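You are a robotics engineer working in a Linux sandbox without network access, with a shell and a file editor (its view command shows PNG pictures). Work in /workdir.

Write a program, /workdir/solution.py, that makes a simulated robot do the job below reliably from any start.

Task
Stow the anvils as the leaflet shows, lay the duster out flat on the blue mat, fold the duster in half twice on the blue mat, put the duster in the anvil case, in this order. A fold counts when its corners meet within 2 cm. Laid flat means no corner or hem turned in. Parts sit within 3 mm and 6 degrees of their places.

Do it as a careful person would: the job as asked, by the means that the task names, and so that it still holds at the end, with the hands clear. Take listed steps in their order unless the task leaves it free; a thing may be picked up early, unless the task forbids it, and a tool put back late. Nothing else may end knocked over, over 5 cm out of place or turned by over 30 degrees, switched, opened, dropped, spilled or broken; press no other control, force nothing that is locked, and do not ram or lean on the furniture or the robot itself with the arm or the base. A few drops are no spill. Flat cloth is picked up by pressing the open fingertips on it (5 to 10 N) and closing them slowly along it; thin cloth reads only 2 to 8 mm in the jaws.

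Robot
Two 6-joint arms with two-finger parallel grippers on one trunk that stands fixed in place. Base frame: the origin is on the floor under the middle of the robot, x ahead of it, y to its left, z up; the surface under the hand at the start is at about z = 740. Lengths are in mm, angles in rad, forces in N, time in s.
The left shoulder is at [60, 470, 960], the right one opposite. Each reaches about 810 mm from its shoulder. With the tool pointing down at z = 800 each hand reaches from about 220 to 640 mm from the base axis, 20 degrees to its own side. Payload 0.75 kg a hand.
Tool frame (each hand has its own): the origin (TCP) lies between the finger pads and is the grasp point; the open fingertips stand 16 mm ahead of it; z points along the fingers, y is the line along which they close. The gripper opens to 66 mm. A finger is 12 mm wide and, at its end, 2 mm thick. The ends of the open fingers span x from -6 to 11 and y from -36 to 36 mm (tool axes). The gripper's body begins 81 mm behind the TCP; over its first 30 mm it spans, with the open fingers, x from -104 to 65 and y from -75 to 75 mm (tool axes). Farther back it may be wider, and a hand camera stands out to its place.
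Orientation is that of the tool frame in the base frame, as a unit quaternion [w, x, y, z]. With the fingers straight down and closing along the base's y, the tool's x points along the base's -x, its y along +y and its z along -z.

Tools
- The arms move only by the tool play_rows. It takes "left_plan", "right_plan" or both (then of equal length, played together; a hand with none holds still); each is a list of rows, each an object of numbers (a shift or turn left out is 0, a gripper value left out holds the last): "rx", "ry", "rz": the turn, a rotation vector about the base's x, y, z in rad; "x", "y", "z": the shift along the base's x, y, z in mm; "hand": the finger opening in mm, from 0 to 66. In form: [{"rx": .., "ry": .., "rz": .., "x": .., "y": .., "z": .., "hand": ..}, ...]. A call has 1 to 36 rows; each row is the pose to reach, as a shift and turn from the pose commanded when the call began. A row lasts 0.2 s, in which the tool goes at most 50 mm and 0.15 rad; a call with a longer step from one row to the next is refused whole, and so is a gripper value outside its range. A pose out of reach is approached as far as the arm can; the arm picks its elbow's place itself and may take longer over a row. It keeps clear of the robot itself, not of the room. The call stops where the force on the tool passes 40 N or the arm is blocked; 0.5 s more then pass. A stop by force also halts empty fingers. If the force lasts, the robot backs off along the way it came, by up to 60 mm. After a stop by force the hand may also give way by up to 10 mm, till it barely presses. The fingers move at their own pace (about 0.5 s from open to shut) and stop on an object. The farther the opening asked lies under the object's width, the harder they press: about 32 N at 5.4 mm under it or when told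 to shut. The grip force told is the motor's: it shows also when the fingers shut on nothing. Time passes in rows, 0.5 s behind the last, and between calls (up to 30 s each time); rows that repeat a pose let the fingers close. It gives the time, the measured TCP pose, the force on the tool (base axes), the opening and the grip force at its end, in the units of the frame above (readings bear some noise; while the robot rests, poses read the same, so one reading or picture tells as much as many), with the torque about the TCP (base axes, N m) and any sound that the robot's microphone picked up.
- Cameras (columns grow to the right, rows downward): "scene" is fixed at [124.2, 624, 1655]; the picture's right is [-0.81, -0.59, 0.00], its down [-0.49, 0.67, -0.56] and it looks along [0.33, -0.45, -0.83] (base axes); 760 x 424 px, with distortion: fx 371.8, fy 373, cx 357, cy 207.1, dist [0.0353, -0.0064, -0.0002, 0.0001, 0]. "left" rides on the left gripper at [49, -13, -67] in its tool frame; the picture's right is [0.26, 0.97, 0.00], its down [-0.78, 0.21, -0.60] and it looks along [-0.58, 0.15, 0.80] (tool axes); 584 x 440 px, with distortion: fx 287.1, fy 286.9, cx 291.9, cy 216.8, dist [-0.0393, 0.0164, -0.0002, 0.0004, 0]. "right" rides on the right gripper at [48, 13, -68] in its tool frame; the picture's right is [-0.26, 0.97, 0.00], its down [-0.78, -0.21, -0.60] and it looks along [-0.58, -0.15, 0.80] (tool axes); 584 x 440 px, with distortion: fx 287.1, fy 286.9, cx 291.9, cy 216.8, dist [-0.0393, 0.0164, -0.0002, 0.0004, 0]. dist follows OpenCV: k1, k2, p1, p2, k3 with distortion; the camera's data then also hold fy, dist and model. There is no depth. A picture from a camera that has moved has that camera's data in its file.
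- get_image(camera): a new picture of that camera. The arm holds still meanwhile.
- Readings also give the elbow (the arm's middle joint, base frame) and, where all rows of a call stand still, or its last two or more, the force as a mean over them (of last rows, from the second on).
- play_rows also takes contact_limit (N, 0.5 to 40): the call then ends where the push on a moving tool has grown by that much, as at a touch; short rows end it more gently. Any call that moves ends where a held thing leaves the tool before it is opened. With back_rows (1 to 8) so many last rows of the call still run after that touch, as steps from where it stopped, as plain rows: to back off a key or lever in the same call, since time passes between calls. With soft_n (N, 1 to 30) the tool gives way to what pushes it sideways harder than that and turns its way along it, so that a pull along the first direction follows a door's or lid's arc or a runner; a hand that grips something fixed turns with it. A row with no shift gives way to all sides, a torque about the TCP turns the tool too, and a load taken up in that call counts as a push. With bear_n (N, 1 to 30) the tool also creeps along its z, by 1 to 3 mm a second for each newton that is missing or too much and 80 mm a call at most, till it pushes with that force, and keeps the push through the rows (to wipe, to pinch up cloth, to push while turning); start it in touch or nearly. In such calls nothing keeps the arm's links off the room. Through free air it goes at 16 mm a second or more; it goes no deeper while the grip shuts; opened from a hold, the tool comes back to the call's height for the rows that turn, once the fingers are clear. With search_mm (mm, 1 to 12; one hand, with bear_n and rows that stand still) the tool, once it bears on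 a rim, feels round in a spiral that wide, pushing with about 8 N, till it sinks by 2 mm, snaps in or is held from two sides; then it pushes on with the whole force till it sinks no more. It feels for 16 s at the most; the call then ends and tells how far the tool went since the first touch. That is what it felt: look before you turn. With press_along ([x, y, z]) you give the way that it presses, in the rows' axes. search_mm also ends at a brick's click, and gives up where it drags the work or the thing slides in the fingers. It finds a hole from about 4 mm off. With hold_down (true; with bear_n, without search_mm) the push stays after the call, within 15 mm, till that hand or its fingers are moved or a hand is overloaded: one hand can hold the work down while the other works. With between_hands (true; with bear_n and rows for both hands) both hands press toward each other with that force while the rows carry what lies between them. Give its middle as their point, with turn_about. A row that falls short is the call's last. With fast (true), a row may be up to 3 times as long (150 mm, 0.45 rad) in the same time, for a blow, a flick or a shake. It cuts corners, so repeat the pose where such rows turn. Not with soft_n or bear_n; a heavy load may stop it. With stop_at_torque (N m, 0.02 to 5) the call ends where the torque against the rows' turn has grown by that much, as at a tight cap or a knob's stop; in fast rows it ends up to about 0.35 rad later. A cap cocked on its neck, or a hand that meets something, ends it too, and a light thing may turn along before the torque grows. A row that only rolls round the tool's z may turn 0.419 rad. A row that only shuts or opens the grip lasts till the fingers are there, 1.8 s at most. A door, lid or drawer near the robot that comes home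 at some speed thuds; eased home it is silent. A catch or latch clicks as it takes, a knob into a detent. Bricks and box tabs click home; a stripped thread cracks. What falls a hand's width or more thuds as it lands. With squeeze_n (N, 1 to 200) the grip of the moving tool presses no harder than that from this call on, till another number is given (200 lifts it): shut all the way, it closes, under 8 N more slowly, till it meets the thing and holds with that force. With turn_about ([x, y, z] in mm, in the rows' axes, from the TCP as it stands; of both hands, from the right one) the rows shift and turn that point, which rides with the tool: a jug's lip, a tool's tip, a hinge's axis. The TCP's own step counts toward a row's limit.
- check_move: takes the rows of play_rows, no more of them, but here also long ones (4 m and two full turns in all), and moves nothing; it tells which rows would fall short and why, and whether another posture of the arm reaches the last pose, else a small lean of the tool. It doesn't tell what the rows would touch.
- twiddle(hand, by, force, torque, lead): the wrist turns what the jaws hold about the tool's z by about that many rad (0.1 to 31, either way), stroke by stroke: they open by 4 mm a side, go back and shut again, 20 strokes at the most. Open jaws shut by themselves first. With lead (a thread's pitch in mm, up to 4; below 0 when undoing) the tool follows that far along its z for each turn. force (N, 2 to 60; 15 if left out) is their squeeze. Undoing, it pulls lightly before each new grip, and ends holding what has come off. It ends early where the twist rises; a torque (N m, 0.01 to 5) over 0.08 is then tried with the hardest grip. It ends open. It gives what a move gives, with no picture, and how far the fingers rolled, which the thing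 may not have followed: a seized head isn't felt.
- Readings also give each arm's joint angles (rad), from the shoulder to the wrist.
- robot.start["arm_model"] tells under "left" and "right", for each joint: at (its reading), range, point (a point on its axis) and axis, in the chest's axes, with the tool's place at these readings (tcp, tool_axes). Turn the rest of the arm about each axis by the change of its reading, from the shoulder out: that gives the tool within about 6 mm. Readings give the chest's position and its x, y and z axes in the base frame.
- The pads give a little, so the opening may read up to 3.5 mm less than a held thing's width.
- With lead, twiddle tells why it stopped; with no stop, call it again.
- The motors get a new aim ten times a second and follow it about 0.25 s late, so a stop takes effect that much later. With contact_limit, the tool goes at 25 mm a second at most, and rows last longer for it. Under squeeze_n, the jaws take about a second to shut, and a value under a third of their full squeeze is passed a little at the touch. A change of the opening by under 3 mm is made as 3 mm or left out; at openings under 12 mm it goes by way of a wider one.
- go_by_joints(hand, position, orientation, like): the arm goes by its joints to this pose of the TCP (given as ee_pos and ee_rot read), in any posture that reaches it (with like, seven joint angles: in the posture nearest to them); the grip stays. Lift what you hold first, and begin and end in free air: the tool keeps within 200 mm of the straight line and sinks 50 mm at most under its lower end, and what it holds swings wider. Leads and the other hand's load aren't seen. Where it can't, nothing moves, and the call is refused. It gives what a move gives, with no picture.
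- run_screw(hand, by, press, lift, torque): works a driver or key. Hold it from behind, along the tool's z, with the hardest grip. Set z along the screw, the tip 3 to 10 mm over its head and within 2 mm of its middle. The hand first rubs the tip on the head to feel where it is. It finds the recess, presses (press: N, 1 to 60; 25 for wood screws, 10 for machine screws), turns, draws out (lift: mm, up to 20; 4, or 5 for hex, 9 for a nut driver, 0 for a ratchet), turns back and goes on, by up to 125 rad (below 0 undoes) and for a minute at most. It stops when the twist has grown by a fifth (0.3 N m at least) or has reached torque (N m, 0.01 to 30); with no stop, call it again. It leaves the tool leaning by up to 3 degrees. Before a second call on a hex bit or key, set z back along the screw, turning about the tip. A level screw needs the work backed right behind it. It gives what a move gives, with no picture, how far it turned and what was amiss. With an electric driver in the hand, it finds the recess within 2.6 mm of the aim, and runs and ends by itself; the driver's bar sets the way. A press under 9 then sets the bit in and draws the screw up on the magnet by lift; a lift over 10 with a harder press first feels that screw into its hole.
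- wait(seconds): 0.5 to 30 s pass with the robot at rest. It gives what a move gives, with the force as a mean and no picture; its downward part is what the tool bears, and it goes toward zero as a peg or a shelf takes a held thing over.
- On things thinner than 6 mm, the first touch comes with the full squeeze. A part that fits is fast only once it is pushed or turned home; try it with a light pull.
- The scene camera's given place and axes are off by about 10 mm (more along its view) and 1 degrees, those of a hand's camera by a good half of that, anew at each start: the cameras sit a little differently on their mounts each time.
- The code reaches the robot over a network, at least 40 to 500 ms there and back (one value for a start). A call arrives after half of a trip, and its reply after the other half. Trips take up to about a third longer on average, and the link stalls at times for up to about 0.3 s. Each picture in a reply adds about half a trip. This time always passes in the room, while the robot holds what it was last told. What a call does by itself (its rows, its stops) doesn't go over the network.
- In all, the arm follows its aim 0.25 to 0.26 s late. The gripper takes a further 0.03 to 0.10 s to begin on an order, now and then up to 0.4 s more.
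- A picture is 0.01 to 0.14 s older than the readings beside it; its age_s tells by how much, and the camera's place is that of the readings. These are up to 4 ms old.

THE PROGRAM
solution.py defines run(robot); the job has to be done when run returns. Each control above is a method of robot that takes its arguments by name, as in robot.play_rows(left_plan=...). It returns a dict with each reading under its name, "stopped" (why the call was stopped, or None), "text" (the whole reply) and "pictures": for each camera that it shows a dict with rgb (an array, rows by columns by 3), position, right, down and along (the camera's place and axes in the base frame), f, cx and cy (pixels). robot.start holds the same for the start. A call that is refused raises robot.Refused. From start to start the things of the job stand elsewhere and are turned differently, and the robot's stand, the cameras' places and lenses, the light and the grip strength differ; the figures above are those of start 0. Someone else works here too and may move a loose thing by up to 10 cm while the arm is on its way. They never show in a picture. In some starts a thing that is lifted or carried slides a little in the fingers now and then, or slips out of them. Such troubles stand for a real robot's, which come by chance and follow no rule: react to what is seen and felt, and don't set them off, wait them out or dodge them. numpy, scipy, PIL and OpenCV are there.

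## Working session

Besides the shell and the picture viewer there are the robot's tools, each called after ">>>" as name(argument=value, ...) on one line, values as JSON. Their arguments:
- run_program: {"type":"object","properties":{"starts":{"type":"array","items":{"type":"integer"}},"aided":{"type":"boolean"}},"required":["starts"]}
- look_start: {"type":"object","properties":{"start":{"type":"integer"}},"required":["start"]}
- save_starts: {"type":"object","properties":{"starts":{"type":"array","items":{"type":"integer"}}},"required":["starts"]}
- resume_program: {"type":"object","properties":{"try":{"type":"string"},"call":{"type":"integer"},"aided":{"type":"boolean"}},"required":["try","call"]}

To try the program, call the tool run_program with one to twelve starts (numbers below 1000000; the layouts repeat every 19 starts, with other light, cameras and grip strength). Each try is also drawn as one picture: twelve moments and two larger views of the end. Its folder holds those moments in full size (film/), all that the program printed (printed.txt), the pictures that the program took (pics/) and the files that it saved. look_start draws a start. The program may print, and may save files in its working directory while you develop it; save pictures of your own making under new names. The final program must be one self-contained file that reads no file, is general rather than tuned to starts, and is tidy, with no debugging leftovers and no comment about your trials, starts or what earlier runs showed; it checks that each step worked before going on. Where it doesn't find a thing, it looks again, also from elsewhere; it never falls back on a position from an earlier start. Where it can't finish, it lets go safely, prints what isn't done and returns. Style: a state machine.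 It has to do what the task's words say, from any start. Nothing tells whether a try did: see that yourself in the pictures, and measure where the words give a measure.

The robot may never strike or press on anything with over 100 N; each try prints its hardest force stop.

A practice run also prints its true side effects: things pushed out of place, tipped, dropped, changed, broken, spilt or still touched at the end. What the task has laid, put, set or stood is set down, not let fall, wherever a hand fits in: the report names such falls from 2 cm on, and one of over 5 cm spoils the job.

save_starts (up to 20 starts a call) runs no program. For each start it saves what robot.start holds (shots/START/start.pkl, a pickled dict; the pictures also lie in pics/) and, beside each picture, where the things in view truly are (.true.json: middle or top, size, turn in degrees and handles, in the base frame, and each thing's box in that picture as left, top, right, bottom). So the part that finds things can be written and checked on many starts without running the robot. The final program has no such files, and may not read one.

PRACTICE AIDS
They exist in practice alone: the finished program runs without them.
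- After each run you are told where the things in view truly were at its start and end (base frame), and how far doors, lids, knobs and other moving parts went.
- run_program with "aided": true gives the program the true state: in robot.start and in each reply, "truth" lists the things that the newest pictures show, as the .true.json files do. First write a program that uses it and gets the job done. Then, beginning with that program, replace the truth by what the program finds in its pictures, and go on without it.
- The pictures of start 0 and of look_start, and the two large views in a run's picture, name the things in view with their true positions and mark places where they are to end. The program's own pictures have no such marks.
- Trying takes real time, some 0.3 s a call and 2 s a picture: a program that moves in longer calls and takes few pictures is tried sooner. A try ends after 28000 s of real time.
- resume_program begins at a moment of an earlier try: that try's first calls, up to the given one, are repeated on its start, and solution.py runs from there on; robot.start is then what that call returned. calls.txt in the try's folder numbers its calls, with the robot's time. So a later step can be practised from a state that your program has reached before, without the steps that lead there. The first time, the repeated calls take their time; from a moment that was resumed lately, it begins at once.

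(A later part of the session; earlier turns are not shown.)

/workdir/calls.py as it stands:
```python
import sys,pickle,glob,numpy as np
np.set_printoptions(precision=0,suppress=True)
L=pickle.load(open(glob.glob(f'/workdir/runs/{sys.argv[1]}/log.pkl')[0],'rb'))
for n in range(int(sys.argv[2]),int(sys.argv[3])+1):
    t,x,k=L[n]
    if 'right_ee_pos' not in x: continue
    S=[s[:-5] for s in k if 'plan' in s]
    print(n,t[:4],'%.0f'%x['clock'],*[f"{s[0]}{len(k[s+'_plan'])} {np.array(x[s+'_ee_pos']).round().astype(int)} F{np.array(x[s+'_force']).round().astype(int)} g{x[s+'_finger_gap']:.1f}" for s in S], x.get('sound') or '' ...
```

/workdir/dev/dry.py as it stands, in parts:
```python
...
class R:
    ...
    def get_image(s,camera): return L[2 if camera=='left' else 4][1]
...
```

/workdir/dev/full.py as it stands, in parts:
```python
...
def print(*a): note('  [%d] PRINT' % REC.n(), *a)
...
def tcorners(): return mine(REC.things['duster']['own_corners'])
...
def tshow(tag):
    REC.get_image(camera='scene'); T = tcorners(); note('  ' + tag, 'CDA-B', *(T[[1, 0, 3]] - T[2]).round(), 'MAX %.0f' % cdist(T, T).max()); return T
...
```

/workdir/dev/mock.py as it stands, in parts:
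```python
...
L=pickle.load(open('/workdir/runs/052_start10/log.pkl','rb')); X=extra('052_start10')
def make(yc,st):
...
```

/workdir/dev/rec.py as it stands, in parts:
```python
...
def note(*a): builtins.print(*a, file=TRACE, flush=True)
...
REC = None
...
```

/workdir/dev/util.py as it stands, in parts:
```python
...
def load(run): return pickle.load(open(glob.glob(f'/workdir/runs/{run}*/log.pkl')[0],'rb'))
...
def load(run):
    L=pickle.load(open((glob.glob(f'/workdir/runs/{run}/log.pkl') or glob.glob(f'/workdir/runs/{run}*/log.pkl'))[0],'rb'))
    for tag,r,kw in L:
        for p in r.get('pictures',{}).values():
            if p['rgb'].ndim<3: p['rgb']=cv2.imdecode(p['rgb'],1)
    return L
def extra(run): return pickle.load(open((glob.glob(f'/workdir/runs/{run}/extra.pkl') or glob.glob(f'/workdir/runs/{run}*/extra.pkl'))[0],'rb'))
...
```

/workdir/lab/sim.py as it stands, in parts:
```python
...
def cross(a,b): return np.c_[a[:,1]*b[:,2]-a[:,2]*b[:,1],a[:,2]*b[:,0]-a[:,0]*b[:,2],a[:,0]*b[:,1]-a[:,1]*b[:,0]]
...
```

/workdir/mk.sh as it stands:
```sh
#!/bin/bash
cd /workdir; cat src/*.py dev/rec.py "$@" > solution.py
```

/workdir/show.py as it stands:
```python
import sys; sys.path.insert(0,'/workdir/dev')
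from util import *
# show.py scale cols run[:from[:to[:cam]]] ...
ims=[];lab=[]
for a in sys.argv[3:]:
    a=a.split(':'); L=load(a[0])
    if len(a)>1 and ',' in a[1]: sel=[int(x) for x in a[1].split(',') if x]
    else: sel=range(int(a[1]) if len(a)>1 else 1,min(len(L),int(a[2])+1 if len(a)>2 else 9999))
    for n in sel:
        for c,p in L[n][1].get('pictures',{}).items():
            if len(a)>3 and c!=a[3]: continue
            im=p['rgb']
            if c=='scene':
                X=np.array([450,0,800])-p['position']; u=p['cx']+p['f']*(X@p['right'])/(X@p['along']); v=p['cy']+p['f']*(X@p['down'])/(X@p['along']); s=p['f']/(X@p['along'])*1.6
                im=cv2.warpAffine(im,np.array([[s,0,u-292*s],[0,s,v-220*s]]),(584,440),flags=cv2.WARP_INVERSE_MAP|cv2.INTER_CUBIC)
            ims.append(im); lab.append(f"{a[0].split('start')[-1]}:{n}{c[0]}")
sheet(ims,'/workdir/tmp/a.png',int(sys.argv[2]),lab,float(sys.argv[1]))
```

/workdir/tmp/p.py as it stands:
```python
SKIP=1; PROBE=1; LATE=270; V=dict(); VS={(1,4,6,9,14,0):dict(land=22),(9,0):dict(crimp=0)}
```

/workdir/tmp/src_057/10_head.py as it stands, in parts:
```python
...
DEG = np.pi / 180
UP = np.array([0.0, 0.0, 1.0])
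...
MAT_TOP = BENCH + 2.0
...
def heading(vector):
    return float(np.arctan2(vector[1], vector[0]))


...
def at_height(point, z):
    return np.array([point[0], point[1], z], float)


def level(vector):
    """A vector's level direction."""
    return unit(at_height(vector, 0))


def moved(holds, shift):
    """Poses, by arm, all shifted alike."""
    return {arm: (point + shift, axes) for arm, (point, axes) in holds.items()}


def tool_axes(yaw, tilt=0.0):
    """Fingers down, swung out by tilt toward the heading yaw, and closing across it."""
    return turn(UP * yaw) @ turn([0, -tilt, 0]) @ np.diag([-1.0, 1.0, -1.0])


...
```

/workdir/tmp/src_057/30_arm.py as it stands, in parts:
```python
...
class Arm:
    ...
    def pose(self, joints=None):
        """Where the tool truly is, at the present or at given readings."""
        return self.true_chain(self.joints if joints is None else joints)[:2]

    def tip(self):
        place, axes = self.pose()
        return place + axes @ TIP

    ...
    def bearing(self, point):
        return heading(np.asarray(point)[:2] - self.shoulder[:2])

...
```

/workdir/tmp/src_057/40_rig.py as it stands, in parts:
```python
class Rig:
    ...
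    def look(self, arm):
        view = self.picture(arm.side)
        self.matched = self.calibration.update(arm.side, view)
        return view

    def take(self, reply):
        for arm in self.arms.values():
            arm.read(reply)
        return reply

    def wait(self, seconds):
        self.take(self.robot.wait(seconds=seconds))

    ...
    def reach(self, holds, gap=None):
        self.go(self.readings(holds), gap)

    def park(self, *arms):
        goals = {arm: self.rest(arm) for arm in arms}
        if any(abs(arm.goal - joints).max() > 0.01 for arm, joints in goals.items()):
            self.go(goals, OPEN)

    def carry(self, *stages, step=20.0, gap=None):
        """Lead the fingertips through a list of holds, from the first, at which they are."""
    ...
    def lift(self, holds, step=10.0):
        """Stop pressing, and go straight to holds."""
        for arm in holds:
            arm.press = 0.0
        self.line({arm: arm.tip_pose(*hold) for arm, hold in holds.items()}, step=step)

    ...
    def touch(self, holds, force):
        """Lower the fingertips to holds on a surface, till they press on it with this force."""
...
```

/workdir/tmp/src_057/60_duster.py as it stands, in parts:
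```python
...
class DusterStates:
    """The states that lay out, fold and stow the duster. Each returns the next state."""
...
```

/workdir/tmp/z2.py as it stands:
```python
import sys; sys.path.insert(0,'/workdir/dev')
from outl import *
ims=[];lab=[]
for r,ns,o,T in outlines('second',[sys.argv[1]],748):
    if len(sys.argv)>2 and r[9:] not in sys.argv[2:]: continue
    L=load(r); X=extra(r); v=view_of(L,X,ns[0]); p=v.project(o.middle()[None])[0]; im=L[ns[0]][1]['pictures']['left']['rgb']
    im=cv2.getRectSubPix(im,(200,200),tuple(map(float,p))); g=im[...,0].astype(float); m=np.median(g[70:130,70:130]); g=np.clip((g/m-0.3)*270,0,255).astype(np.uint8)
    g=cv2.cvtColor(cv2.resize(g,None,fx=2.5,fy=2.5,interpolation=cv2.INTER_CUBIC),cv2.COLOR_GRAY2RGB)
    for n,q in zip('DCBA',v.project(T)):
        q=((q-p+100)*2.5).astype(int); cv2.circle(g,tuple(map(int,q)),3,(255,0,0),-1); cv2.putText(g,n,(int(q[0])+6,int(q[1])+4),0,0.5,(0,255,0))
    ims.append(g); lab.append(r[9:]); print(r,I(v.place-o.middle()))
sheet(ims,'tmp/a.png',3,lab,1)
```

```bash
cd /workdir; cat dev/res.py; python tmp/z2.py 057 2 5 8 11 14 15
```

```text
import sys,base64,zlib; sys.path.insert(0,'/workdir/dev')
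from util import *
# res.py state run...   : resume data for the last visit of a state in each run, keyed by clock
out={}
for run in sys.argv[2:]:
  for d in sorted(glob.glob(f'/workdir/runs/{run}' if 'start' in run else f'/workdir/runs/{run}*')):
    d=d.split('/')[-1]; L=load(d); X=extra(d)
    for name in sys.argv[1].split(','):
        keys=[k for k in X if isinstance(k,str) and k.startswith('check_'+name)]
        for k in (keys if '@' in name or name=='flat' else keys[-1:]):
            r=dict(X[k]); st=dict(X.get('start') or L[0][1]); st.pop('pictures',None); r['start']=st
            n=int(k.split('@')[1]); m=n
            while 'clock' not in L[m][1]: m-=1
            T={}
            for t,rr,kk in L[:n+1]:
                for o in rr.get('truth') or []: T[o['name']]=o
            r['things']=T; r['joints']=np.r_[L[m][1]['left_joint angles'],L[m][1]['right_joint angles'],L[m][1]['clock']/1000]
            out[d,n]=r; print(d,k,end='; ')
open('/workdir/tmp/resume.py','w').write('\nimport base64, zlib\nRESUMES = pickle.loads(zlib.decompress(base64.b64decode(%r)))\n'%base64.b64encode(zlib.compress(pickle.dumps(out))))
057_start11 -123 14 268
057_start14 -139 65 269
057_start15 -160 49 266
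057_start2 -136 55 270
057_start5 -130 66 261
057_start8 -138 68 256
```

View /workdir/tmp/a.png

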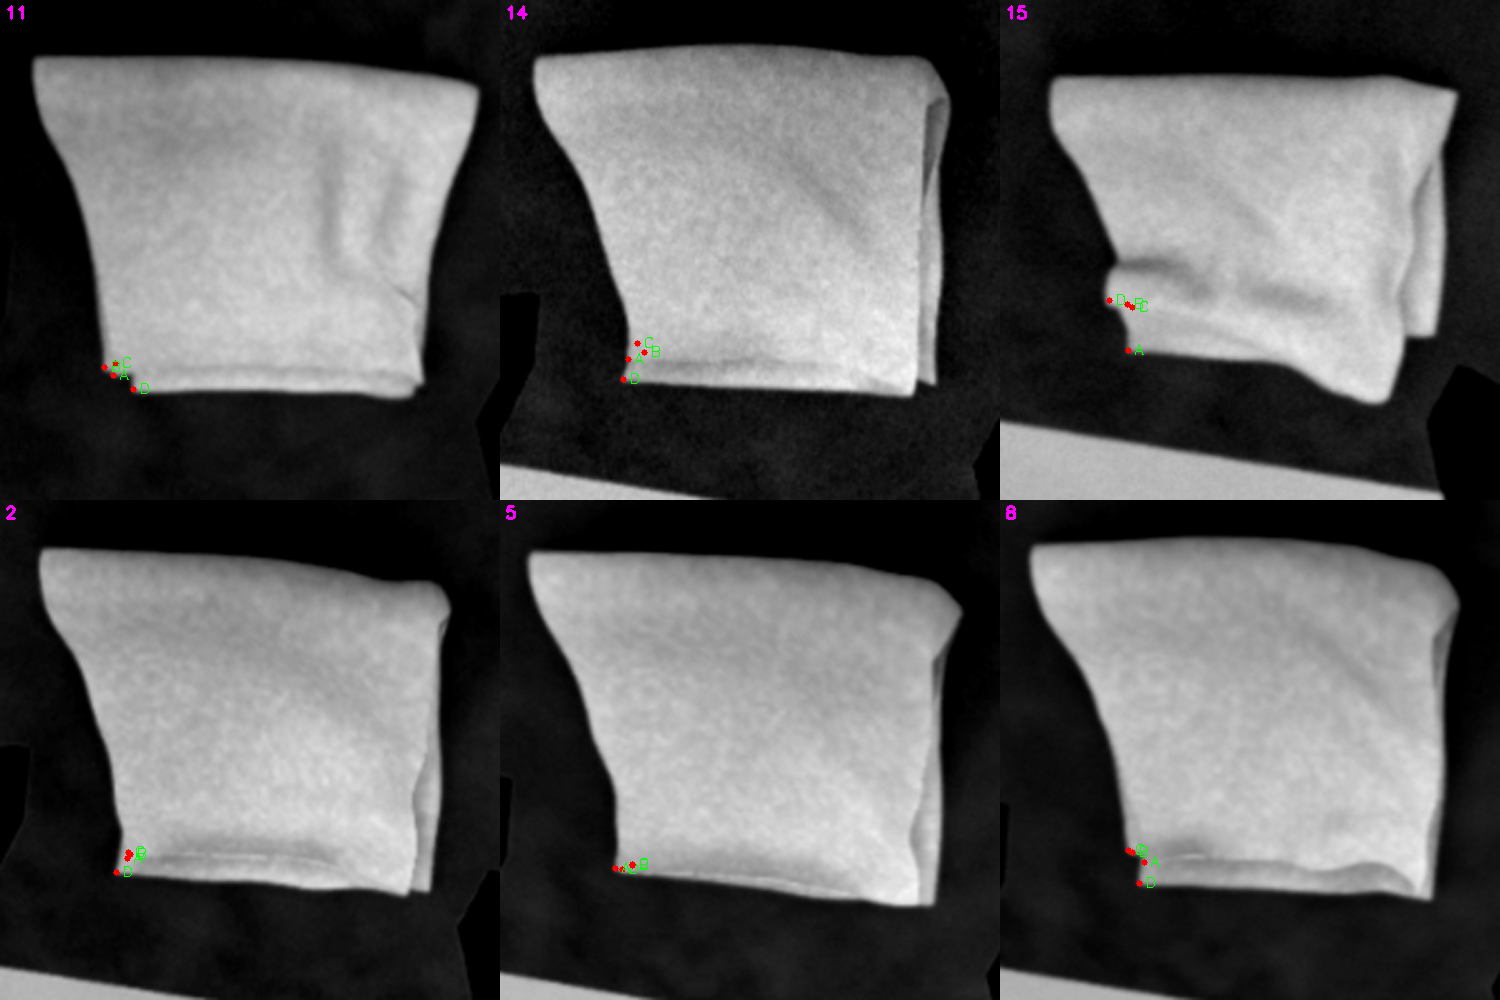

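```bash
cd /workdir; python dev/res.py second 057_start2 057_start14 057_start8; cat > dev/x1.py <<'EOF'

def exp(self):
    rig = self.rig; arm = self.right
    T = tshow('begin'); rig.park(self.left)
    def iron(off, force, secs, slide=0):
        T = tcorners(); p = at_height(T[3] + off, MAT_TOP + 3)
        holds = {arm: (p, tool_axes(arm.bearing(p) - 0.3 * arm.sign, 6 * DEG))}
        rig.reach(moved(holds, UP * 50), 0); rig.look(arm)
        rig.touch(holds, force); note('  tip-B', (arm.tip() - T[2]).round(), 'f', arm.force.round())
        if slide:
            rig.carry(holds, moved(holds, np.array([slide, 0, 0])), step=4); holds = moved(holds, np.array([slide, 0, 0]))
        rig.wait(secs); tshow('pressed'); REC.get_image(camera='right')
        rig.lift(moved(holds, UP * 50)); tshow('after'); REC.get_image(camera='right')
    iron((-10, 10, 0), 8, 4)
    iron((-12, 10, 0), 14, 8)
    iron((-14, 10, 0), 3, 8, 16)
    rig.wait(10); tshow('later')
    return None
DusterStates.check_second_fold = exp; exp.__name__ = 'check_second_fold'
EOF
echo "SKIP=1; V=dict()" > tmp/p.py; ./mk.sh tmp/p.py tmp/resume.py dev/full.py dev/x1.py
```

```text
057_start2 check_second_fold@132; 057_start14 check_second_fold@114; 057_start8 check_second_fold@162; 
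```

>>> resume_program(try="057_start2", call=132, aided=true)

```text
start 2: the program ran to its end; ended at 393 s after 43 calls; force stops 0; side effects: none; picture: runs/058_start2/film.png
truly, at the start (base frame, mm): flat anvil middle [375.0, 476.0, 760.0], turned 47.0 degrees; vee anvil middle [310.0, 388.0, 763.0], turned 111.0 degrees; ball anvil middle [336.0, 327.0, 765.0], turned -102.0 degrees; spot anvil middle [309.0, 252.0, 767.0], turned 49.0 degrees; duster middle [557.0, -354.0, 739.0], its own corners [[395.0, -478.0, 727.0], [673.0, -474.0, 687.0], [713.0, -237.0, 741.0], [434.0, -202.0, 743.0]], 98% lying open; blue mat top [485.0, -25.0, 742.0], turned -90.0 degrees; anvil case top [488.0, 295.0, 748.0], turned -90.0 degrees; anvil case middle [525.0, 295.0, 760.0], turned -90.0 degrees
truly, at the end (base frame, mm): flat anvil middle [375.0, 476.0, 760.0], turned 47.0 degrees; vee anvil middle [310.0, 388.0, 763.0], turned 111.0 degrees; ball anvil middle [336.0, 327.0, 765.0], turned -102.0 degrees; spot anvil middle [309.0, 252.0, 767.0], turned 49.0 degrees; duster middle [525.0, -50.0, 748.0], its own corners [[603.0, -117.0, 750.0], [590.0, -112.0, 745.0], [590.0, -114.0, 743.0], [596.0, -105.0, 757.0]], 27% lying open; blue mat top [485.0, -25.0, 742.0], turned -90.0 degrees; anvil case top [488.0, 295.0, 748.0], turned -90.0 degrees; anvil case middle [525.0, 295.0, 760.0], turned -90.0 degrees
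```

```bash
cd /workdir; ls -d runs/058*; cat runs/058*/trace.txt
```

```text
runs/058_start2
('057_start2', 132) {}
  begin CDA-B [-2. -0.  2.] [ 6. -5.  8.] [-6.  3. 12.] MAX 15
  tip-B [-15.  13.   4.] f [11.  7. 11.]
  pressed CDA-B [-2.  1.  1.] [ 6. -5.  4.] [-3.  6.  7.] MAX 15
  after CDA-B [-2.  1.  2.] [ 6. -5.  8.] [-5.  4. 13.] MAX 15
  tip-B [-15.  13.   4.] f [11.  8. 15.]
  pressed CDA-B [-1.  1.  1.] [ 7. -4.  4.] [-1.  7.  7.] MAX 14
  after CDA-B [-1.  1.  2.] [ 6. -5.  8.] [-5.  4. 13.] MAX 15
  tip-B [-18.  15.   4.] f [13.  9.  6.]
  pressed CDA-B [1. 2. 0.] [13. -3.  6.] [10. 12.  8.] MAX 18
  after CDA-B [-0.  2.  2.] [13. -3.  7.] [ 6.  9. 14.] MAX 18
  later CDA-B [-0.  2.  2.] [13. -3.  7.] [ 6.  9. 14.] MAX 18
```

```bash
cd /workdir; python calls.py 058_start2 0 44 | cut -c1-110 | grep -n get_image | head -30; python show.py 1 3 058_start2:3:30:right
```

```text
Traceback (most recent call last):
  File "/workdir/calls.py", line 5, in <module>
    t,x,k=L[n]
          ~^^^
IndexError: list index out of range
```

View /workdir/tmp/a.png

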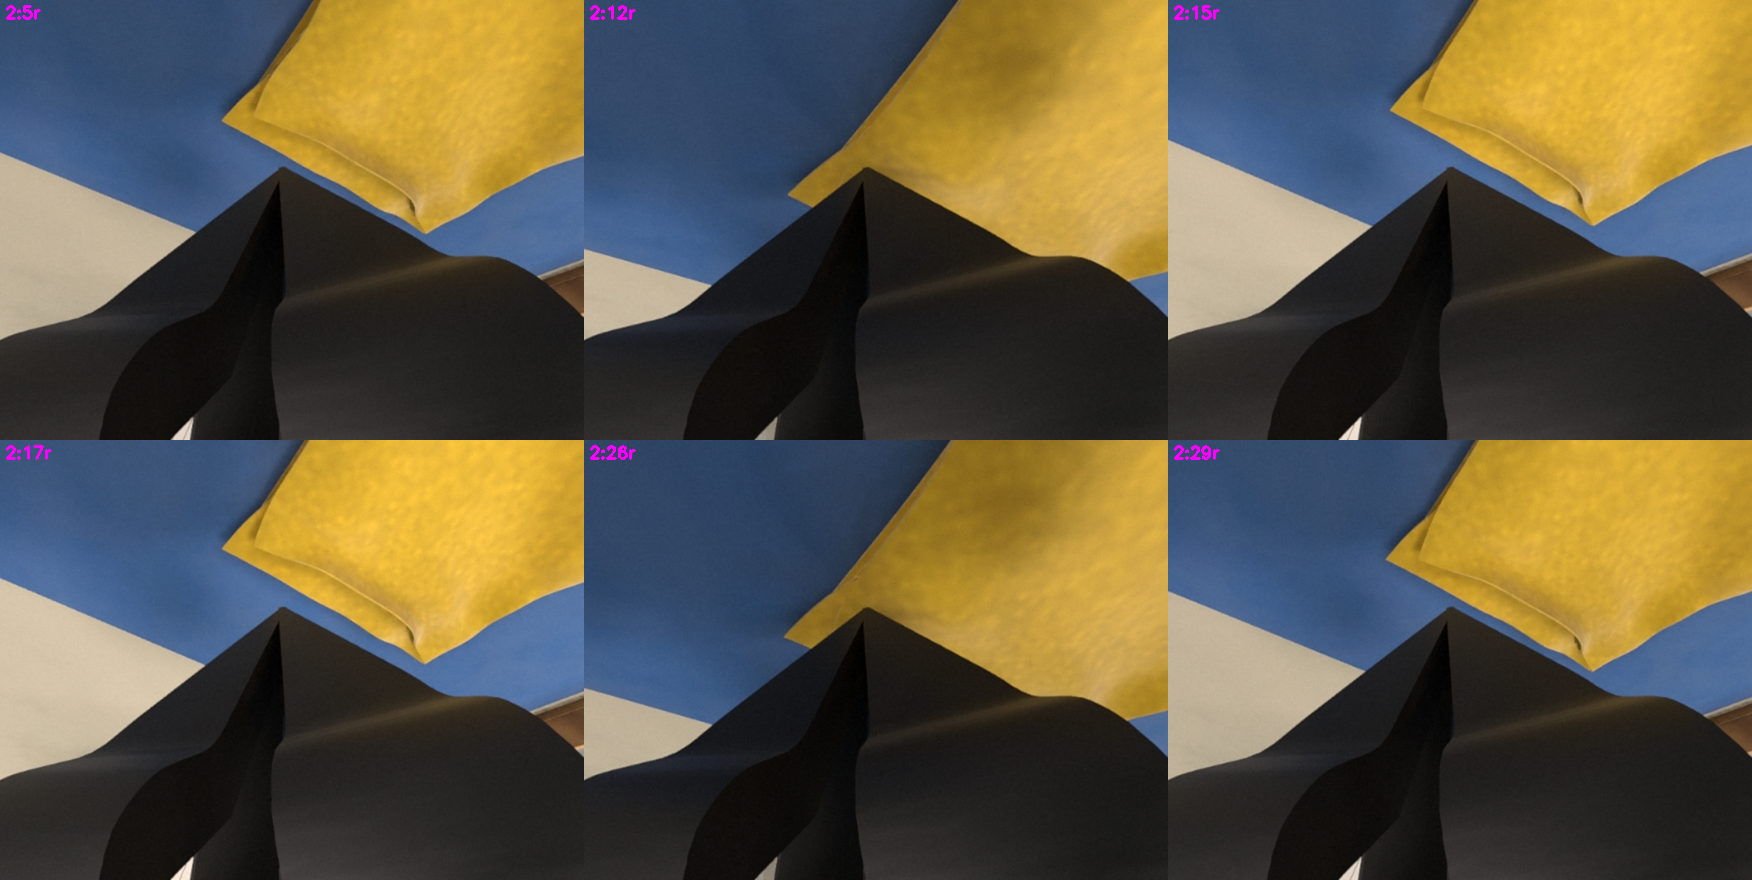

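```bash
cd /workdir; cat > dev/x1.py <<'EOF'

def exp(self):
    rig = self.rig; arm = self.right
    T = tshow('begin'); rig.park(self.left)
    p = at_height(T[3] + (-4, 8, 0), MAT_TOP + 9)
    holds = {arm: (p, tool_axes(arm.bearing(p) - 0.3 * arm.sign, 6 * DEG))}
    rig.reach(moved(holds, UP * 50), 0); rig.look(arm)
    rig.lift(holds); tshow('down'); note('  tip-B', (arm.tip() - T[2]).round(), 'f', arm.force.round())
    e = moved(holds, np.array([-6, 95, 0]))
    rig.carry(holds, e, step=6); tshow('zipped'); note('  tip-B', (arm.tip() - T[2]).round(), 'f', arm.force.round()); REC.get_image(camera='right')
    rig.lift(moved(e, UP * 50)); tshow('after'); rig.reach(moved(holds, UP * 50), 0); REC.get_image(camera='right')
    for y in (75, 50, 25):
        h = moved(holds, np.array([-3 - y * 0.06, y, -6])); rig.reach(moved(h, UP * 40), 0); rig.touch(h, 4); rig.wait(1); rig.lift(moved(h, UP * 40)); tshow('p%d' % y)
    rig.reach(moved(holds, UP * 50), 0); REC.get_image(camera='right')
    return None
DusterStates.check_second_fold = exp; exp.__name__ = 'check_second_fold'
EOF
./mk.sh tmp/p.py tmp/resume.py dev/full.py dev/x1.py
```

```text
(no output)
```

>>> resume_program(try="057_start2", call=132, aided=true)

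```text
start 2: the program ran to its end; ended at 371 s after 39 calls; force stops 0; side effects: none; picture: runs/059_start2/film.png
truly, at the start (base frame, mm): flat anvil middle [375.0, 476.0, 760.0], turned 47.0 degrees; vee anvil middle [310.0, 388.0, 763.0], turned 111.0 degrees; ball anvil middle [336.0, 327.0, 765.0], turned -102.0 degrees; spot anvil middle [309.0, 252.0, 767.0], turned 49.0 degrees; duster middle [557.0, -354.0, 739.0], its own corners [[395.0, -478.0, 727.0], [673.0, -474.0, 687.0], [713.0, -237.0, 741.0], [434.0, -202.0, 743.0]], 98% lying open; blue mat top [485.0, -25.0, 742.0], turned -90.0 degrees; anvil case top [488.0, 295.0, 748.0], turned -90.0 degrees; anvil case middle [525.0, 295.0, 760.0], turned -90.0 degrees
truly, at the end (base frame, mm): flat anvil middle [375.0, 476.0, 760.0], turned 47.0 degrees; vee anvil middle [310.0, 388.0, 763.0], turned 111.0 degrees; ball anvil middle [336.0, 327.0, 765.0], turned -102.0 degrees; spot anvil middle [309.0, 252.0, 767.0], turned 49.0 degrees; duster middle [522.0, -51.0, 748.0], its own corners [[598.0, -117.0, 751.0], [588.0, -113.0, 745.0], [590.0, -114.0, 743.0], [588.0, -105.0, 755.0]], 27% lying open; blue mat top [485.0, -25.0, 742.0], turned -90.0 degrees; anvil case top [488.0, 295.0, 748.0], turned -90.0 degrees; anvil case middle [525.0, 295.0, 760.0], turned -90.0 degrees
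```

```bash
cd /workdir; cat runs/059*/trace.txt; python show.py 1 2 059_start2:3:60:right
```

```text
('057_start2', 132) {}
  begin CDA-B [-2. -0.  2.] [ 6. -5.  8.] [-6.  3. 12.] MAX 15
  down CDA-B [-2. -0.  2.] [ 6. -5.  8.] [-4.  4.  8.] MAX 13
  tip-B [-8. 12. 11.] f [-8. -6.  3.]
  zipped CDA-B [-2.  1.  2.] [ 7. -3.  9.] [-3. 10. 11.] MAX 17
  tip-B [-15. 105.  15.] f [ 9.  7. -4.]
  after CDA-B [-2.  1.  2.] [ 7. -3.  9.] [-3. 10. 11.] MAX 17
  p75 CDA-B [-2.  1.  2.] [ 7. -3.  9.] [-3. 10. 11.] MAX 17
  p50 CDA-B [-2.  1.  2.] [ 8. -3.  8.] [-3. 10. 12.] MAX 17
  p25 CDA-B [-2.  1.  2.] [ 8. -3.  8.] [-2.  9. 12.] MAX 16
```

View /workdir/tmp/a.png

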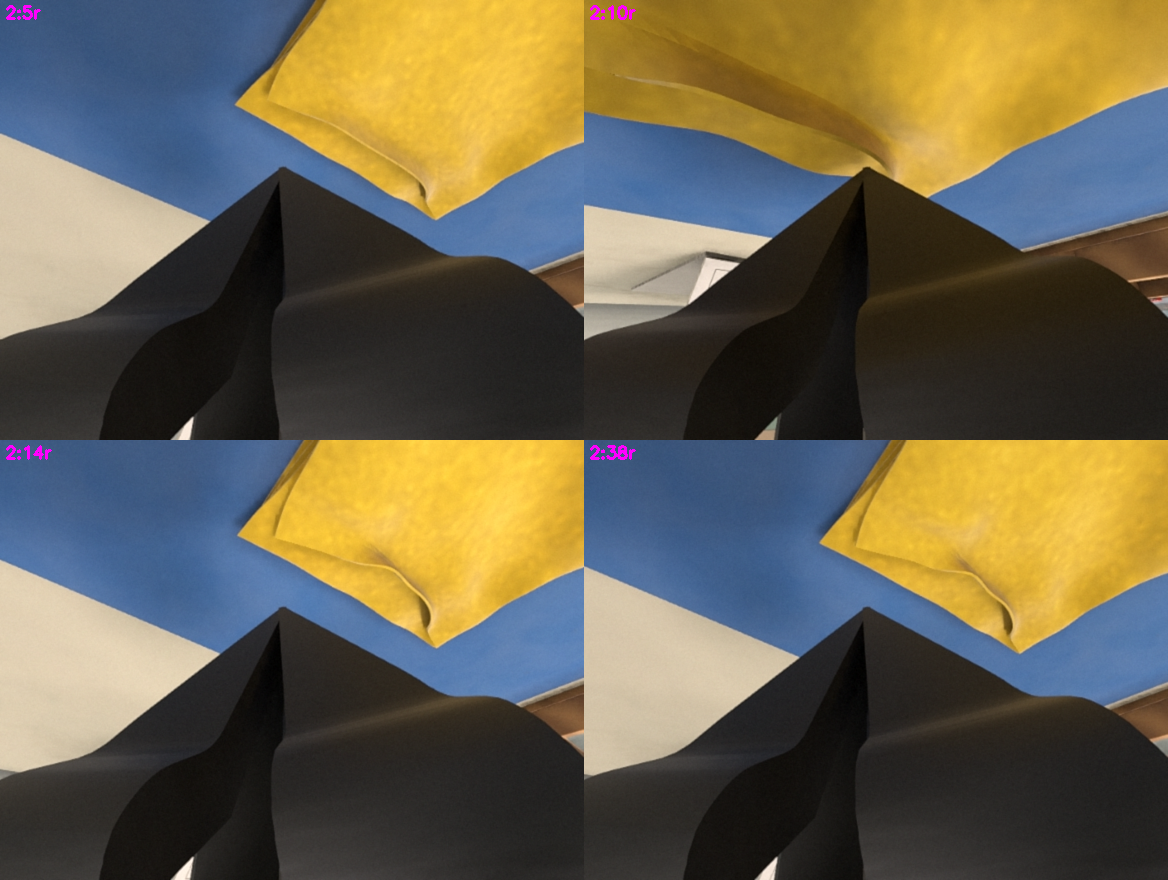

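```bash
cd /workdir; cat dev/g1.py; python dev/g1.py f 057 | cut -c1-220; cat src/30_arm.py | sed -n 1,200p
```

```text
import sys; sys.path.insert(0,'/workdir/dev')
from mock import *
import re
for d in sorted(sum([glob.glob(f'runs/{a}*') for a in sys.argv[2:]],[])):
    r=d[5:]; L=pickle.load(open(d+'/log.pkl','rb')); X=extra(r); tr=open(d+'/trace.txt').read()
    two=sys.argv[1]=='f'; key='check_first' if two else 'check_second'; nxt='check_second' if two else 'check_stowed'
    ks=[k for k in X if str(k).startswith('truth:'+key)]; ke=[k for k in X if str(k).startswith('truth:'+nxt)]
    if not ke: continue
    n0,n1=int(ks[-1].split('@')[1]),int(ke[0].split('@')[1]); T0,T1=X[ks[-1]][1],X[ke[0]][1]
    hand=lambda n:L[n][2].get('left_plan',[{}])[-1].get('hand')
    e=[n for n in range(n0,n1) if hand(n)==0][0]; m=max(k for k in X if isinstance(k,int) and k<e); b=[n for n in range(m,e) if hand(n)][0]
    rig,_=make(0,X[m]['state']); out={}
    for n in range(b-1,e+1):
        rig.take(L[n][1])
        for s in (('right','left') if two else ('left',)):
            a=rig.arms[s]; y=a.pose()[1][:,1]; w=np.array([1,0,0]) if two else np.array([0,-1,0]); y=y*np.sign(y@w); out.setdefault(s,[]).append((a.tip()+y*a.gap/2)@w)
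    txt=r[1:3]+'_'+r[9:]
    for s,v in out.items(): txt+=' %s F%d '%(s[0],L[b-1][1][s+'_force'][2])+' '.join('%d'%round(x-v[0]) for x in v[1:])+' g%.0f'%rig.arms[s].gap
    if two: print(txt,'| biteA %.0f'%(out['right'][0]-T0[3,0]),'dC %.0f'%((T1[1]-T1[2])-(T0[1]-T0[2]))[0],'D-A %.0f'%(T1[0]-T1[3])[0])
    else: print(txt,'| d CDA',*(((T1-T1[2])-(T0-T0[2]))[[1,0,3],:2].round().astype(int)))
57_0 r F8 1 2 2 -1 0 g4 l F10 -1 1 0 -3 -5 g4 | biteA 35 dC -5 D-A 19
57_1 r F9 1 2 0 -2 2 g3 l F6 -1 1 -1 -1 -1 g3 | biteA 36 dC -1 D-A 15
57_11 r F7 1 2 2 0 -2 g4 l F8 1 0 2 1 -2 g8 | biteA 36 dC 2 D-A 14
57_14 r F7 3 2 -1 1 0 g4 l F9 -2 1 2 -1 -6 g2 | biteA 35 dC -2 D-A 14
57_15 r F11 1 2 1 2 0 g8 l F6 -1 1 1 1 -2 g3 | biteA 36 dC -0 D-A -20
57_17 r F6 1 1 2 1 -4 g4 l F6 2 2 0 3 2 g5 | biteA 34 dC -14 D-A 107
57_2 r F9 5 4 2 2 0 g4 l F7 0 -1 -1 -1 -1 g6 | biteA 34 dC 1 D-A 12
57_4 r F8 2 0 1 -1 -4 g4 l F8 0 1 0 1 2 g6 | biteA 38 dC 0 D-A 16
57_5 r F6 1 3 1 0 0 g5 l F6 0 3 8 5 1 g3 | biteA 36 dC 0 D-A 10
57_6 r F7 1 1 -1 -4 -3 g3 l F7 -1 2 0 0 -3 g3 | biteA 38 dC -5 D-A 20
57_8 r F7 1 2 1 -1 -2 g4 l F9 1 1 0 0 -3 g3 | biteA 37 dC 2 D-A 17
57_9 r F9 1 2 2 1 -3 g4 l F9 -1 0 -3 -1 -5 g3 | biteA 36 dC -2 D-A 26
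# ---------------------------------------------------------------- the arms


class Arm:
    """One arm's kinematics, as read and as it truly is."""

    JOINTS = [0, 1, 3, 4, 5, 6]
    # From the shoulder to the wrist with the elbow still bent, and from there to the fingertips.
    REACH, HAND = 588.0, 215.7
    # Spread of the errors: joint zeros, tool shift and turn, base shift and turn, two links.
    SPREAD = np.r_[
        0.01, 0.01, 0.01, 0.045, 0.045, 0.05, [1.0] * 3, [0.005] * 3,
        6.0, 4.0, 4.0, 0.006, 0.008, 0.01, 0.8, 0.8,
    ]  # fmt: skip
    # How far each joint gives under gravity (rad per N m), and how far friction makes it trail.
    SAG = np.array([0.0, 2.75, 2.5, 25.0, 8.0, 0.0]) * 1e-3
    DRAG = np.array([3.0, 2.7, 8.0, 3.0, 3.5, 3.0]) * 1e-3
    DRAG_BY_LOAD = np.array([0.0, 1.67, 0.0, 0.0, 0.0, 0.0]) * 1e-3
    # What the joints' friction adds to the upward force that is read on the way down.
    FRICTION = 3.5

    def __init__(self, side, start, errors):
        model = start["arm_model"][side]
        chest = np.round(start["chest position"])
        self.side = side
        self.sign = 1 if side == "left" else -1
        self.errors = errors
        self.zero = np.array(model["at"])[self.JOINTS]
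        self.limits = np.array(model["range"])[self.JOINTS]
        self.pivots = np.array(model["point"])[self.JOINTS] + chest
        self.axles = unit(np.array(model["axis"])[self.JOINTS])
        self.tcp = np.array(model["tcp"]) + chest
        self.tool = turn(turn_of(np.array(model["tool_axes"]).T))
        self.shoulder = self.pivots[1]
        self.read(start)
        self.lose_aim()

    def read(self, reply):
        self.joints = np.array(reply[self.side + "_joint angles"])[self.JOINTS]
        self.force = np.array(reply[self.side + "_force"])
        self.gap = reply[self.side + "_finger_gap"]
        self.squeeze = reply[self.side + "_grasp_force"]

    def lose_aim(self):
        """Take the measured pose for the commanded one, as the robot does after a stop."""
        self.goal = self.joints.copy()
        self.way = np.zeros(6)
        self.press = 0.0
        self.aim = self.chain(self.joints)[:2]
        self.aim_known = False

    def chain(self, joints):
        """The tool's place and axes and each joint's pivot and axle, without errors."""
        axes, shift, pivots, axles = np.eye(3), np.zeros(3), [], []
        for pivot, axle, angle in zip(self.pivots, self.axles, joints - self.zero):
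            pivots.append(axes @ pivot + shift)
            axles.append(axes @ axle)
            axes = axes @ turn(axle * angle)
            shift = pivots[-1] - axes @ pivot
        return axes @ self.tcp + shift, axes @ self.tool, np.array(pivots), np.array(axles)

    def true_chain(self, joints):
        errors = self.errors
        place, axes, pivots, axles = self.chain(joints + errors[:6])
        links = unit(pivots[[2, 4]] - pivots[[1, 2]])
        place = place + errors[18:20] @ links + axes @ errors[6:9]
        lean = turn(errors[15:18])
        shift = self.shoulder + errors[12:15] - lean @ self.shoulder
        axes = lean @ axes @ turn(errors[9:12])
        return lean @ place + shift, axes, pivots @ lean.T + shift, axles @ lean.T

    def pose(self, joints=None):
        """Where the tool truly is, at the present or at given readings."""
        return self.true_chain(self.joints if joints is None else joints)[:2]

    def tip(self):
        place, axes = self.pose()
        return place + axes @ TIP

    def body(self, joints, gap, as_read=False):
        """The centres and radii of balls that stand for the gripper and the arm."""
        place, axes, pivots, _ = self.chain(joints) if as_read else self.true_chain(joints)
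        own = [box_points(*box) for box in GRIPPER_BOXES]
        for sign in (-1, 1):
            tip = TIP + (0, sign * gap / 2, 0)
            own += [np.linspace(tip, (x, sign * (gap / 2 + 42), -78), 8) for x in (-36, 15)]
        gripper = np.vstack(own) @ axes.T + place
        links = np.linspace(pivots[[1, 2]], pivots[[2, 4]], 12).reshape(-1, 3)[6:]
        return np.vstack([gripper, links]), np.repeat([0.0, 36.0], [len(gripper), len(links)])

    def error_slopes(self, point):
        """How each error shifts a point that rides on the tool, and turns the tool."""
        place, axes, pivots, axles = self.true_chain(self.joints)

        def about(ways, centre):
            return np.c_[np.cross(ways, point - centre), ways]

        def along(ways):
            return np.c_[ways, np.zeros_like(ways)]

        links = unit(pivots[[2, 4]] - pivots[[1, 2]])
        return np.vstack(
            [about(axles, pivots), along(axes.T), about(axes.T, place), along(np.eye(3)),
             about(np.eye(3), self.shoulder), along(links)]
        ).T  # fmt: skip

    def bearing(self, point):
        return heading(np.asarray(point)[:2] - self.shoulder[:2])

    def distance(self, point):
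        return length(np.asarray(point)[:2] - self.shoulder[:2])

    def spare(self, point, axes):
        """How much reach is left with the fingertips at a point; a low wrist reaches less far."""
        wrist = point - self.HAND * axes[:, 2] - self.shoulder - self.errors[12:15]
        return self.REACH + 0.3 * min(wrist[2], 0) - length(wrist)

    def tip_pose(self, point, axes):
        """The tool's pose with its fingertips at a point, leaning out as far as the reach needs."""
        swing = unit(np.cross(axes[:, 2], point - self.shoulder))
        leans = np.linspace(0, 54 * DEG, 10)
        spares = [self.spare(point, turn(swing * lean) @ axes) for lean in leans]
        axes = turn(swing * np.interp(0, np.maximum.accumulate(spares), leans)) @ axes
        return point + UP * 5 * abs(axes[2, 0]) - axes @ TIP, axes

    def solve(self, place, axes, seed=None):
        """The readings at which the tool truly has this pose, or None if it is out of reach."""
        if seed is None:
            swing = self.bearing(place)
            roll = wrap(heading(np.cross(axes[:, 1], UP)) - swing)
            sign = self.axles[0, 2]
            seed = [sign * swing, 0.4, 1.5, 0.0, 1.1, -sign * roll]
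        joints = np.array(seed, float)
        for _ in range(40):
            here, now, pivots, axles = self.true_chain(joints)
            miss = np.r_[place - here, 250 * turn_of(axes @ now.T)]
            if length(miss) < 0.03:
                return joints
            slopes = np.c_[np.cross(axles, here - pivots), 250 * axles]
            step = np.linalg.solve(slopes @ slopes.T + 20 * np.eye(6), slopes @ miss)
            joints += step * min(1.0, 0.35 / abs(step).max())
            joints = np.clip(joints, self.limits[:, 0] + 0.03, self.limits[:, 1] - 0.03)
        return None

    @staticmethod
    def at_ease(joints):
        """Whether a posture keeps clear of the stretched elbow and the straight wrist."""
        return joints is not None and joints[2] > 0.55 and joints[4] > 0.25 and abs(joints[3]) < 2.2

    def gravity(self, joints, support=0.0):
        """The torque on each joint, in N m, of the arm's weight and a support under the tips."""
        place, axes, pivots, axles = self.chain(joints)
        centres = np.array(
            [pivots[1], 0.3 * pivots[1] + 0.7 * pivots[2], pivots[2:4].mean(axis=0),
             pivots[3:5].mean(axis=0), pivots[4:6].mean(axis=0), place - axes @ [12, 0, 105]]
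        )  # fmt: skip
        pull = -9.81e-3 * np.array([0.0, 0.8, 0.33, 0.41, 0.12, 0.6])
        levers = np.array([pull[j:] @ (centres[j:] - pivots[j]) for j in range(6)])
        levers += 1e-3 * support * (place + axes @ TIP - pivots)
        return (np.cross(levers, UP) * axles).sum(axis=1)

    def command(self, joints):
        """Make these readings the goal; the pose to command leads it by sag and friction."""
        self.way = np.clip(self.way + (joints - self.goal) / 0.001, -1, 1)
        self.goal = joints
        load = self.gravity(joints, self.press)
        lead = (self.DRAG + self.DRAG_BY_LOAD * abs(load)) * self.way - self.SAG * load
        return self.chain(joints + lead)[:2]


class Calibration:
    """Learns the arms' errors and the places of mat and case from the edges in each picture."""

    def __init__(self, start):
        size = len(Arm.SPREAD)
        self.state = np.zeros(2 * size + 6)
        self.part = {"left": slice(0, size), "right": slice(size, 2 * size)}
        self.part.update(mat=slice(2 * size, 2 * size + 3), case=slice(2 * size + 3, None))
        self.spread = None
        self.arms = {side: Arm(side, start, self.state[self.part[side]]) for side in SIDES}
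        self.mat = self.state[self.part["mat"]]
        self.case = self.state[self.part["case"]]
        self.empty_holes = list(HOLE_Y)
        self.mounts = {}

    def begin(self, side, view):
        """Begin anew from a picture of the mat and the case; returns whether it shows both."""
        self.state[:] = 0
        self.spread = np.diag(np.r_[Arm.SPREAD, Arm.SPREAD, [20.0, 20.0, 0.06] * 2] ** 2)
        tray = FELT, FELT_TOP, CASE_WALL - CASE_BACK, BLOCK_FRONT, CASE_HALF - CASE_WALL
        block = WOOD, BLOCK_TOP, BLOCK_FRONT, CASE_BACK, CASE_HALF
        self.mat[:], mat_score = locate(view, [(BLUE, MAT_TOP, -MAT_HALF, MAT_HALF, MAT_HALF)])
        self.case[:], case_score = locate(view, [tray, block])
        return mat_score > 0.2 and case_score > 0.45 and self.update(side, view) > 200

    def mat_depth(self, points):
        """How far points lie inside the mat's edge."""
        return MAT_HALF - abs(to_own(self.mat, points)[..., :2]).max(axis=-1)

    def surface(self, points):
```

```bash
cd /workdir; cat > dev/g2.py <<'EOF'
import sys; sys.path.insert(0,'/workdir/dev')
from mock import *
for d in sorted(sum([glob.glob(f'runs/{a}*') for a in sys.argv[1:]],[])):
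    r=d[5:]; L=pickle.load(open(d+'/log.pkl','rb')); X=extra(r)
    ks=[k for k in X if str(k).startswith('truth:check_first')]; ke=[k for k in X if str(k).startswith('truth:check_second')]
    if not ke: continue
    n0,n1=int(ks[-1].split('@')[1]),int(ke[0].split('@')[1]); T0,T1=X[ks[-1]][1],X[ke[0]][1]
    hand=lambda n:L[n][2].get('left_plan',[{}])[-1].get('hand')
    e=[n for n in range(n0,n1) if hand(n)==0][0]; m=max(k for k in X if isinstance(k,int) and k<e); b=[n for n in range(m,e) if hand(n)][0]
    u=[n for n in range(e+1,n1) if hand(n)]
    rig,_=make(0,X[m]['state']); P={}
    for n in (b-1,e,u[0]-1,u[0],u[2]-1,u[2]):
        k=n
        while 'left_joint angles' not in L[k][1]: k-=1
        rig.take(L[k][1]); a=rig.arms['right']; P[n]=(a.tip(),rig.arms['left'].tip(),a.pose()[1][:,1]*np.sign(a.pose()[1][0,1]),a.gap)
    D,C,B,A=T0; f=lambda v:'%3.0f'%v
    al=level(B-A); ac=np.cross(UP,al); cr=level(B+C-A-D)
    print(r[9:].rjust(2),'lane',f((P[b-1][0]-A)@ac),'shut',f((P[e][0]-A)@ac),'land',f((P[u[0]-1][0]-A)@ac),'| L',f((P[b-1][1]-A)@ac),f((P[e][1]-A)@ac),f((P[u[0]-1][1]-A)@ac),'| u/2',f((C-D)@ac/2),'yD',f((D-A)@ac),
      '| x',f((P[e][0]-A)@al),f((B-P[u[0]-1][0])@al),'z',f(P[u[0]-1][0][2]-742),'yaw',f(heading(P[u[0]-1][2])/DEG),'rise',f(P[u[0]-1][2][2]/DEG),'pin',f((B-P[u[2]-1][0])@al+6),'%.1f'%((P[u[2]][0]-P[u[2]][2]*P[u[2]][3]/2)[2]-742),f((B-(P[u[2]][0]-P[u[2]][2]*P[u[2]][3]/2))@al),'brush %.1f'%((P[u[2]][0]+P[u[2]][2]*P[u[2]][3]/2)[2]-742),'| D',f((T1[0]-T1[2])@al),f((T1[0]-T1[2])@ac),'A',f((T1[3]-T1[2])@al),f((T1[3]-T1[2])@ac))
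EOF
python dev/g2.py 057
```

```text
 0 lane  14 shut  16 land  21 | L 109 108 113 | u/2   3 yD  -6 | x  33  40 z  31 yaw  -3 rise   4 pin  52 6.7  50 brush 17.5 | D  22   7 A   3  10
 1 lane  14 shut  15 land  20 | L 108 105 106 | u/2   5 yD  -9 | x  37  31 z  32 yaw   1 rise   0 pin  48 8.6  46 brush 11.5 | D  24  -2 A   9  -5
11 lane  14 shut  18 land  19 | L 110 108 110 | u/2   3 yD  -3 | x  31  35 z  20 yaw  -3 rise   4 pin  50 7.6  46 brush 17.6 | D   8  14 A  -6   8
14 lane  13 shut  18 land  18 | L 109 106 108 | u/2   3 yD  -6 | x  34  39 z  25 yaw   3 rise  -0 pin  52 6.5  49 brush 9.1 | D   8  -7 A  -6  -2
15 lane  16 shut  17 land  19 | L 108 108 110 | u/2   5 yD  -8 | x  33  38 z  15 yaw   3 rise  -0 pin  52 7.5  48 brush 9.8 | D  -1  -9 A  19   1
17 lane  14 shut  17 land  18 | L 109 106 109 | u/2   3 yD -10 | x  28  37 z  14 yaw   4 rise   0 pin  52 6.5  49 brush 8.8 | D  67  27 A -41  11
 2 lane  12 shut  18 land  19 | L 109 108 110 | u/2   3 yD  -7 | x  32  36 z  17 yaw   2 rise   0 pin  52 6.4  50 brush 8.8 | D   6  -5 A  -6   3
 4 lane  15 shut  18 land  20 | L 110 110 109 | u/2   4 yD  -7 | x  32  36 z  27 yaw   1 rise   0 pin  52 6.3  50 brush 9.2 | D  19   6 A   3   5
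 5 lane  18 shut  20 land  19 | L 111 109 111 | u/2   5 yD  -7 | x  34  34 z  16 yaw   2 rise   0 pin  53 7.0  50 brush 9.4 | D   1  -4 A  -9  -1
 6 lane  14 shut  19 land  17 | L 110 108 106 | u/2   2 yD  -6 | x  34  39 z  27 yaw   1 rise   0 pin  52 8.9  49 brush 11.4 | D  13  -9 A  -7  -9
 8 lane  15 shut  19 land  23 | L 109 105 114 | u/2   3 yD  -6 | x  33  37 z  17 yaw   2 rise   0 pin  53 7.5  49 brush 10.0 | D  10   6 A  -7  13
 9 lane  17 shut  17 land  20 | L 110 103 111 | u/2   4 yD  -8 | x  31  39 z  25 yaw   1 rise  -0 pin  53 6.9  50 brush 9.3 | D  24  -6 A  -2  -7
```

```bash
cd /workdir; python calls.py 057_start15 104 124 | cut -c1-200; python show.py 0.75 4 057_start15:110:126 057_start17:155:163 057_start2:120:126
```

```text
104 play 209 l2 [330  -9 764] F[-6  5  8] g28.5 r2 [ 322 -106  760] F[-6 -5  9] g30.9 
105 play 211 l2 [333  -9 764] F[-7  8 10] g23.1 r2 [ 327 -106  761] F[1 1 6] g20.7 
106 play 212 l2 [336 -10 763] F[-2  3 11] g15.6 r2 [ 330 -105  761] F[-2  0  2] g15.9 
107 play 213 l2 [340 -10 764] F[-8  7 11] g3.0 r2 [ 331 -106  761] F[-7 -6  9] g7.5 
108 wait 214 
109 play 216 l7 [364  -7 796] F[-1  0 -6] g2.7 r7 [ 358 -108  791] F[ 0  0 -7] g7.5 
113 play 222 l21 [549  -1 775] F[ 9 -7 -4] g2.7 r21 [ 547 -100  767] F[-14  -6   5] g7.5 
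117 play 224 l4 [569   2 773] F[ 17 -12   1] g40.5 r4 [ 567 -102  765] F[-16  -8   3] g39.9 
118 play 226 l4 [569   4 806] F[ 17 -12  -7] g40.5 r4 [ 568 -102  801] F[13  7 -6] g39.9 
120 play 228 l5 [541  -1 802] F[ 0  0 -2] g12.6 r5 [ 535 -102  793] F[15  8 -5] g12.0 
121 play 230 l6 [540  -1 767] F[-14  10   6] g9.0 r6 [ 535 -100  762] F[-9 -6  8] g12.0 
122 play 234 l14 [568   0 770] F[ 1 -1  8] g57.6 r14 [566 -99 760] F[-16  -9   7] g59.7 
123 play 236 l6 [568   4 836] F[ 1 -2 -6] g60.6 r6 [ 567 -101  830] F[ 5  3 -6] g59.7 
124 play 239 r15 [ 325 -304 1044] F[8 5 2] g65.7 
```

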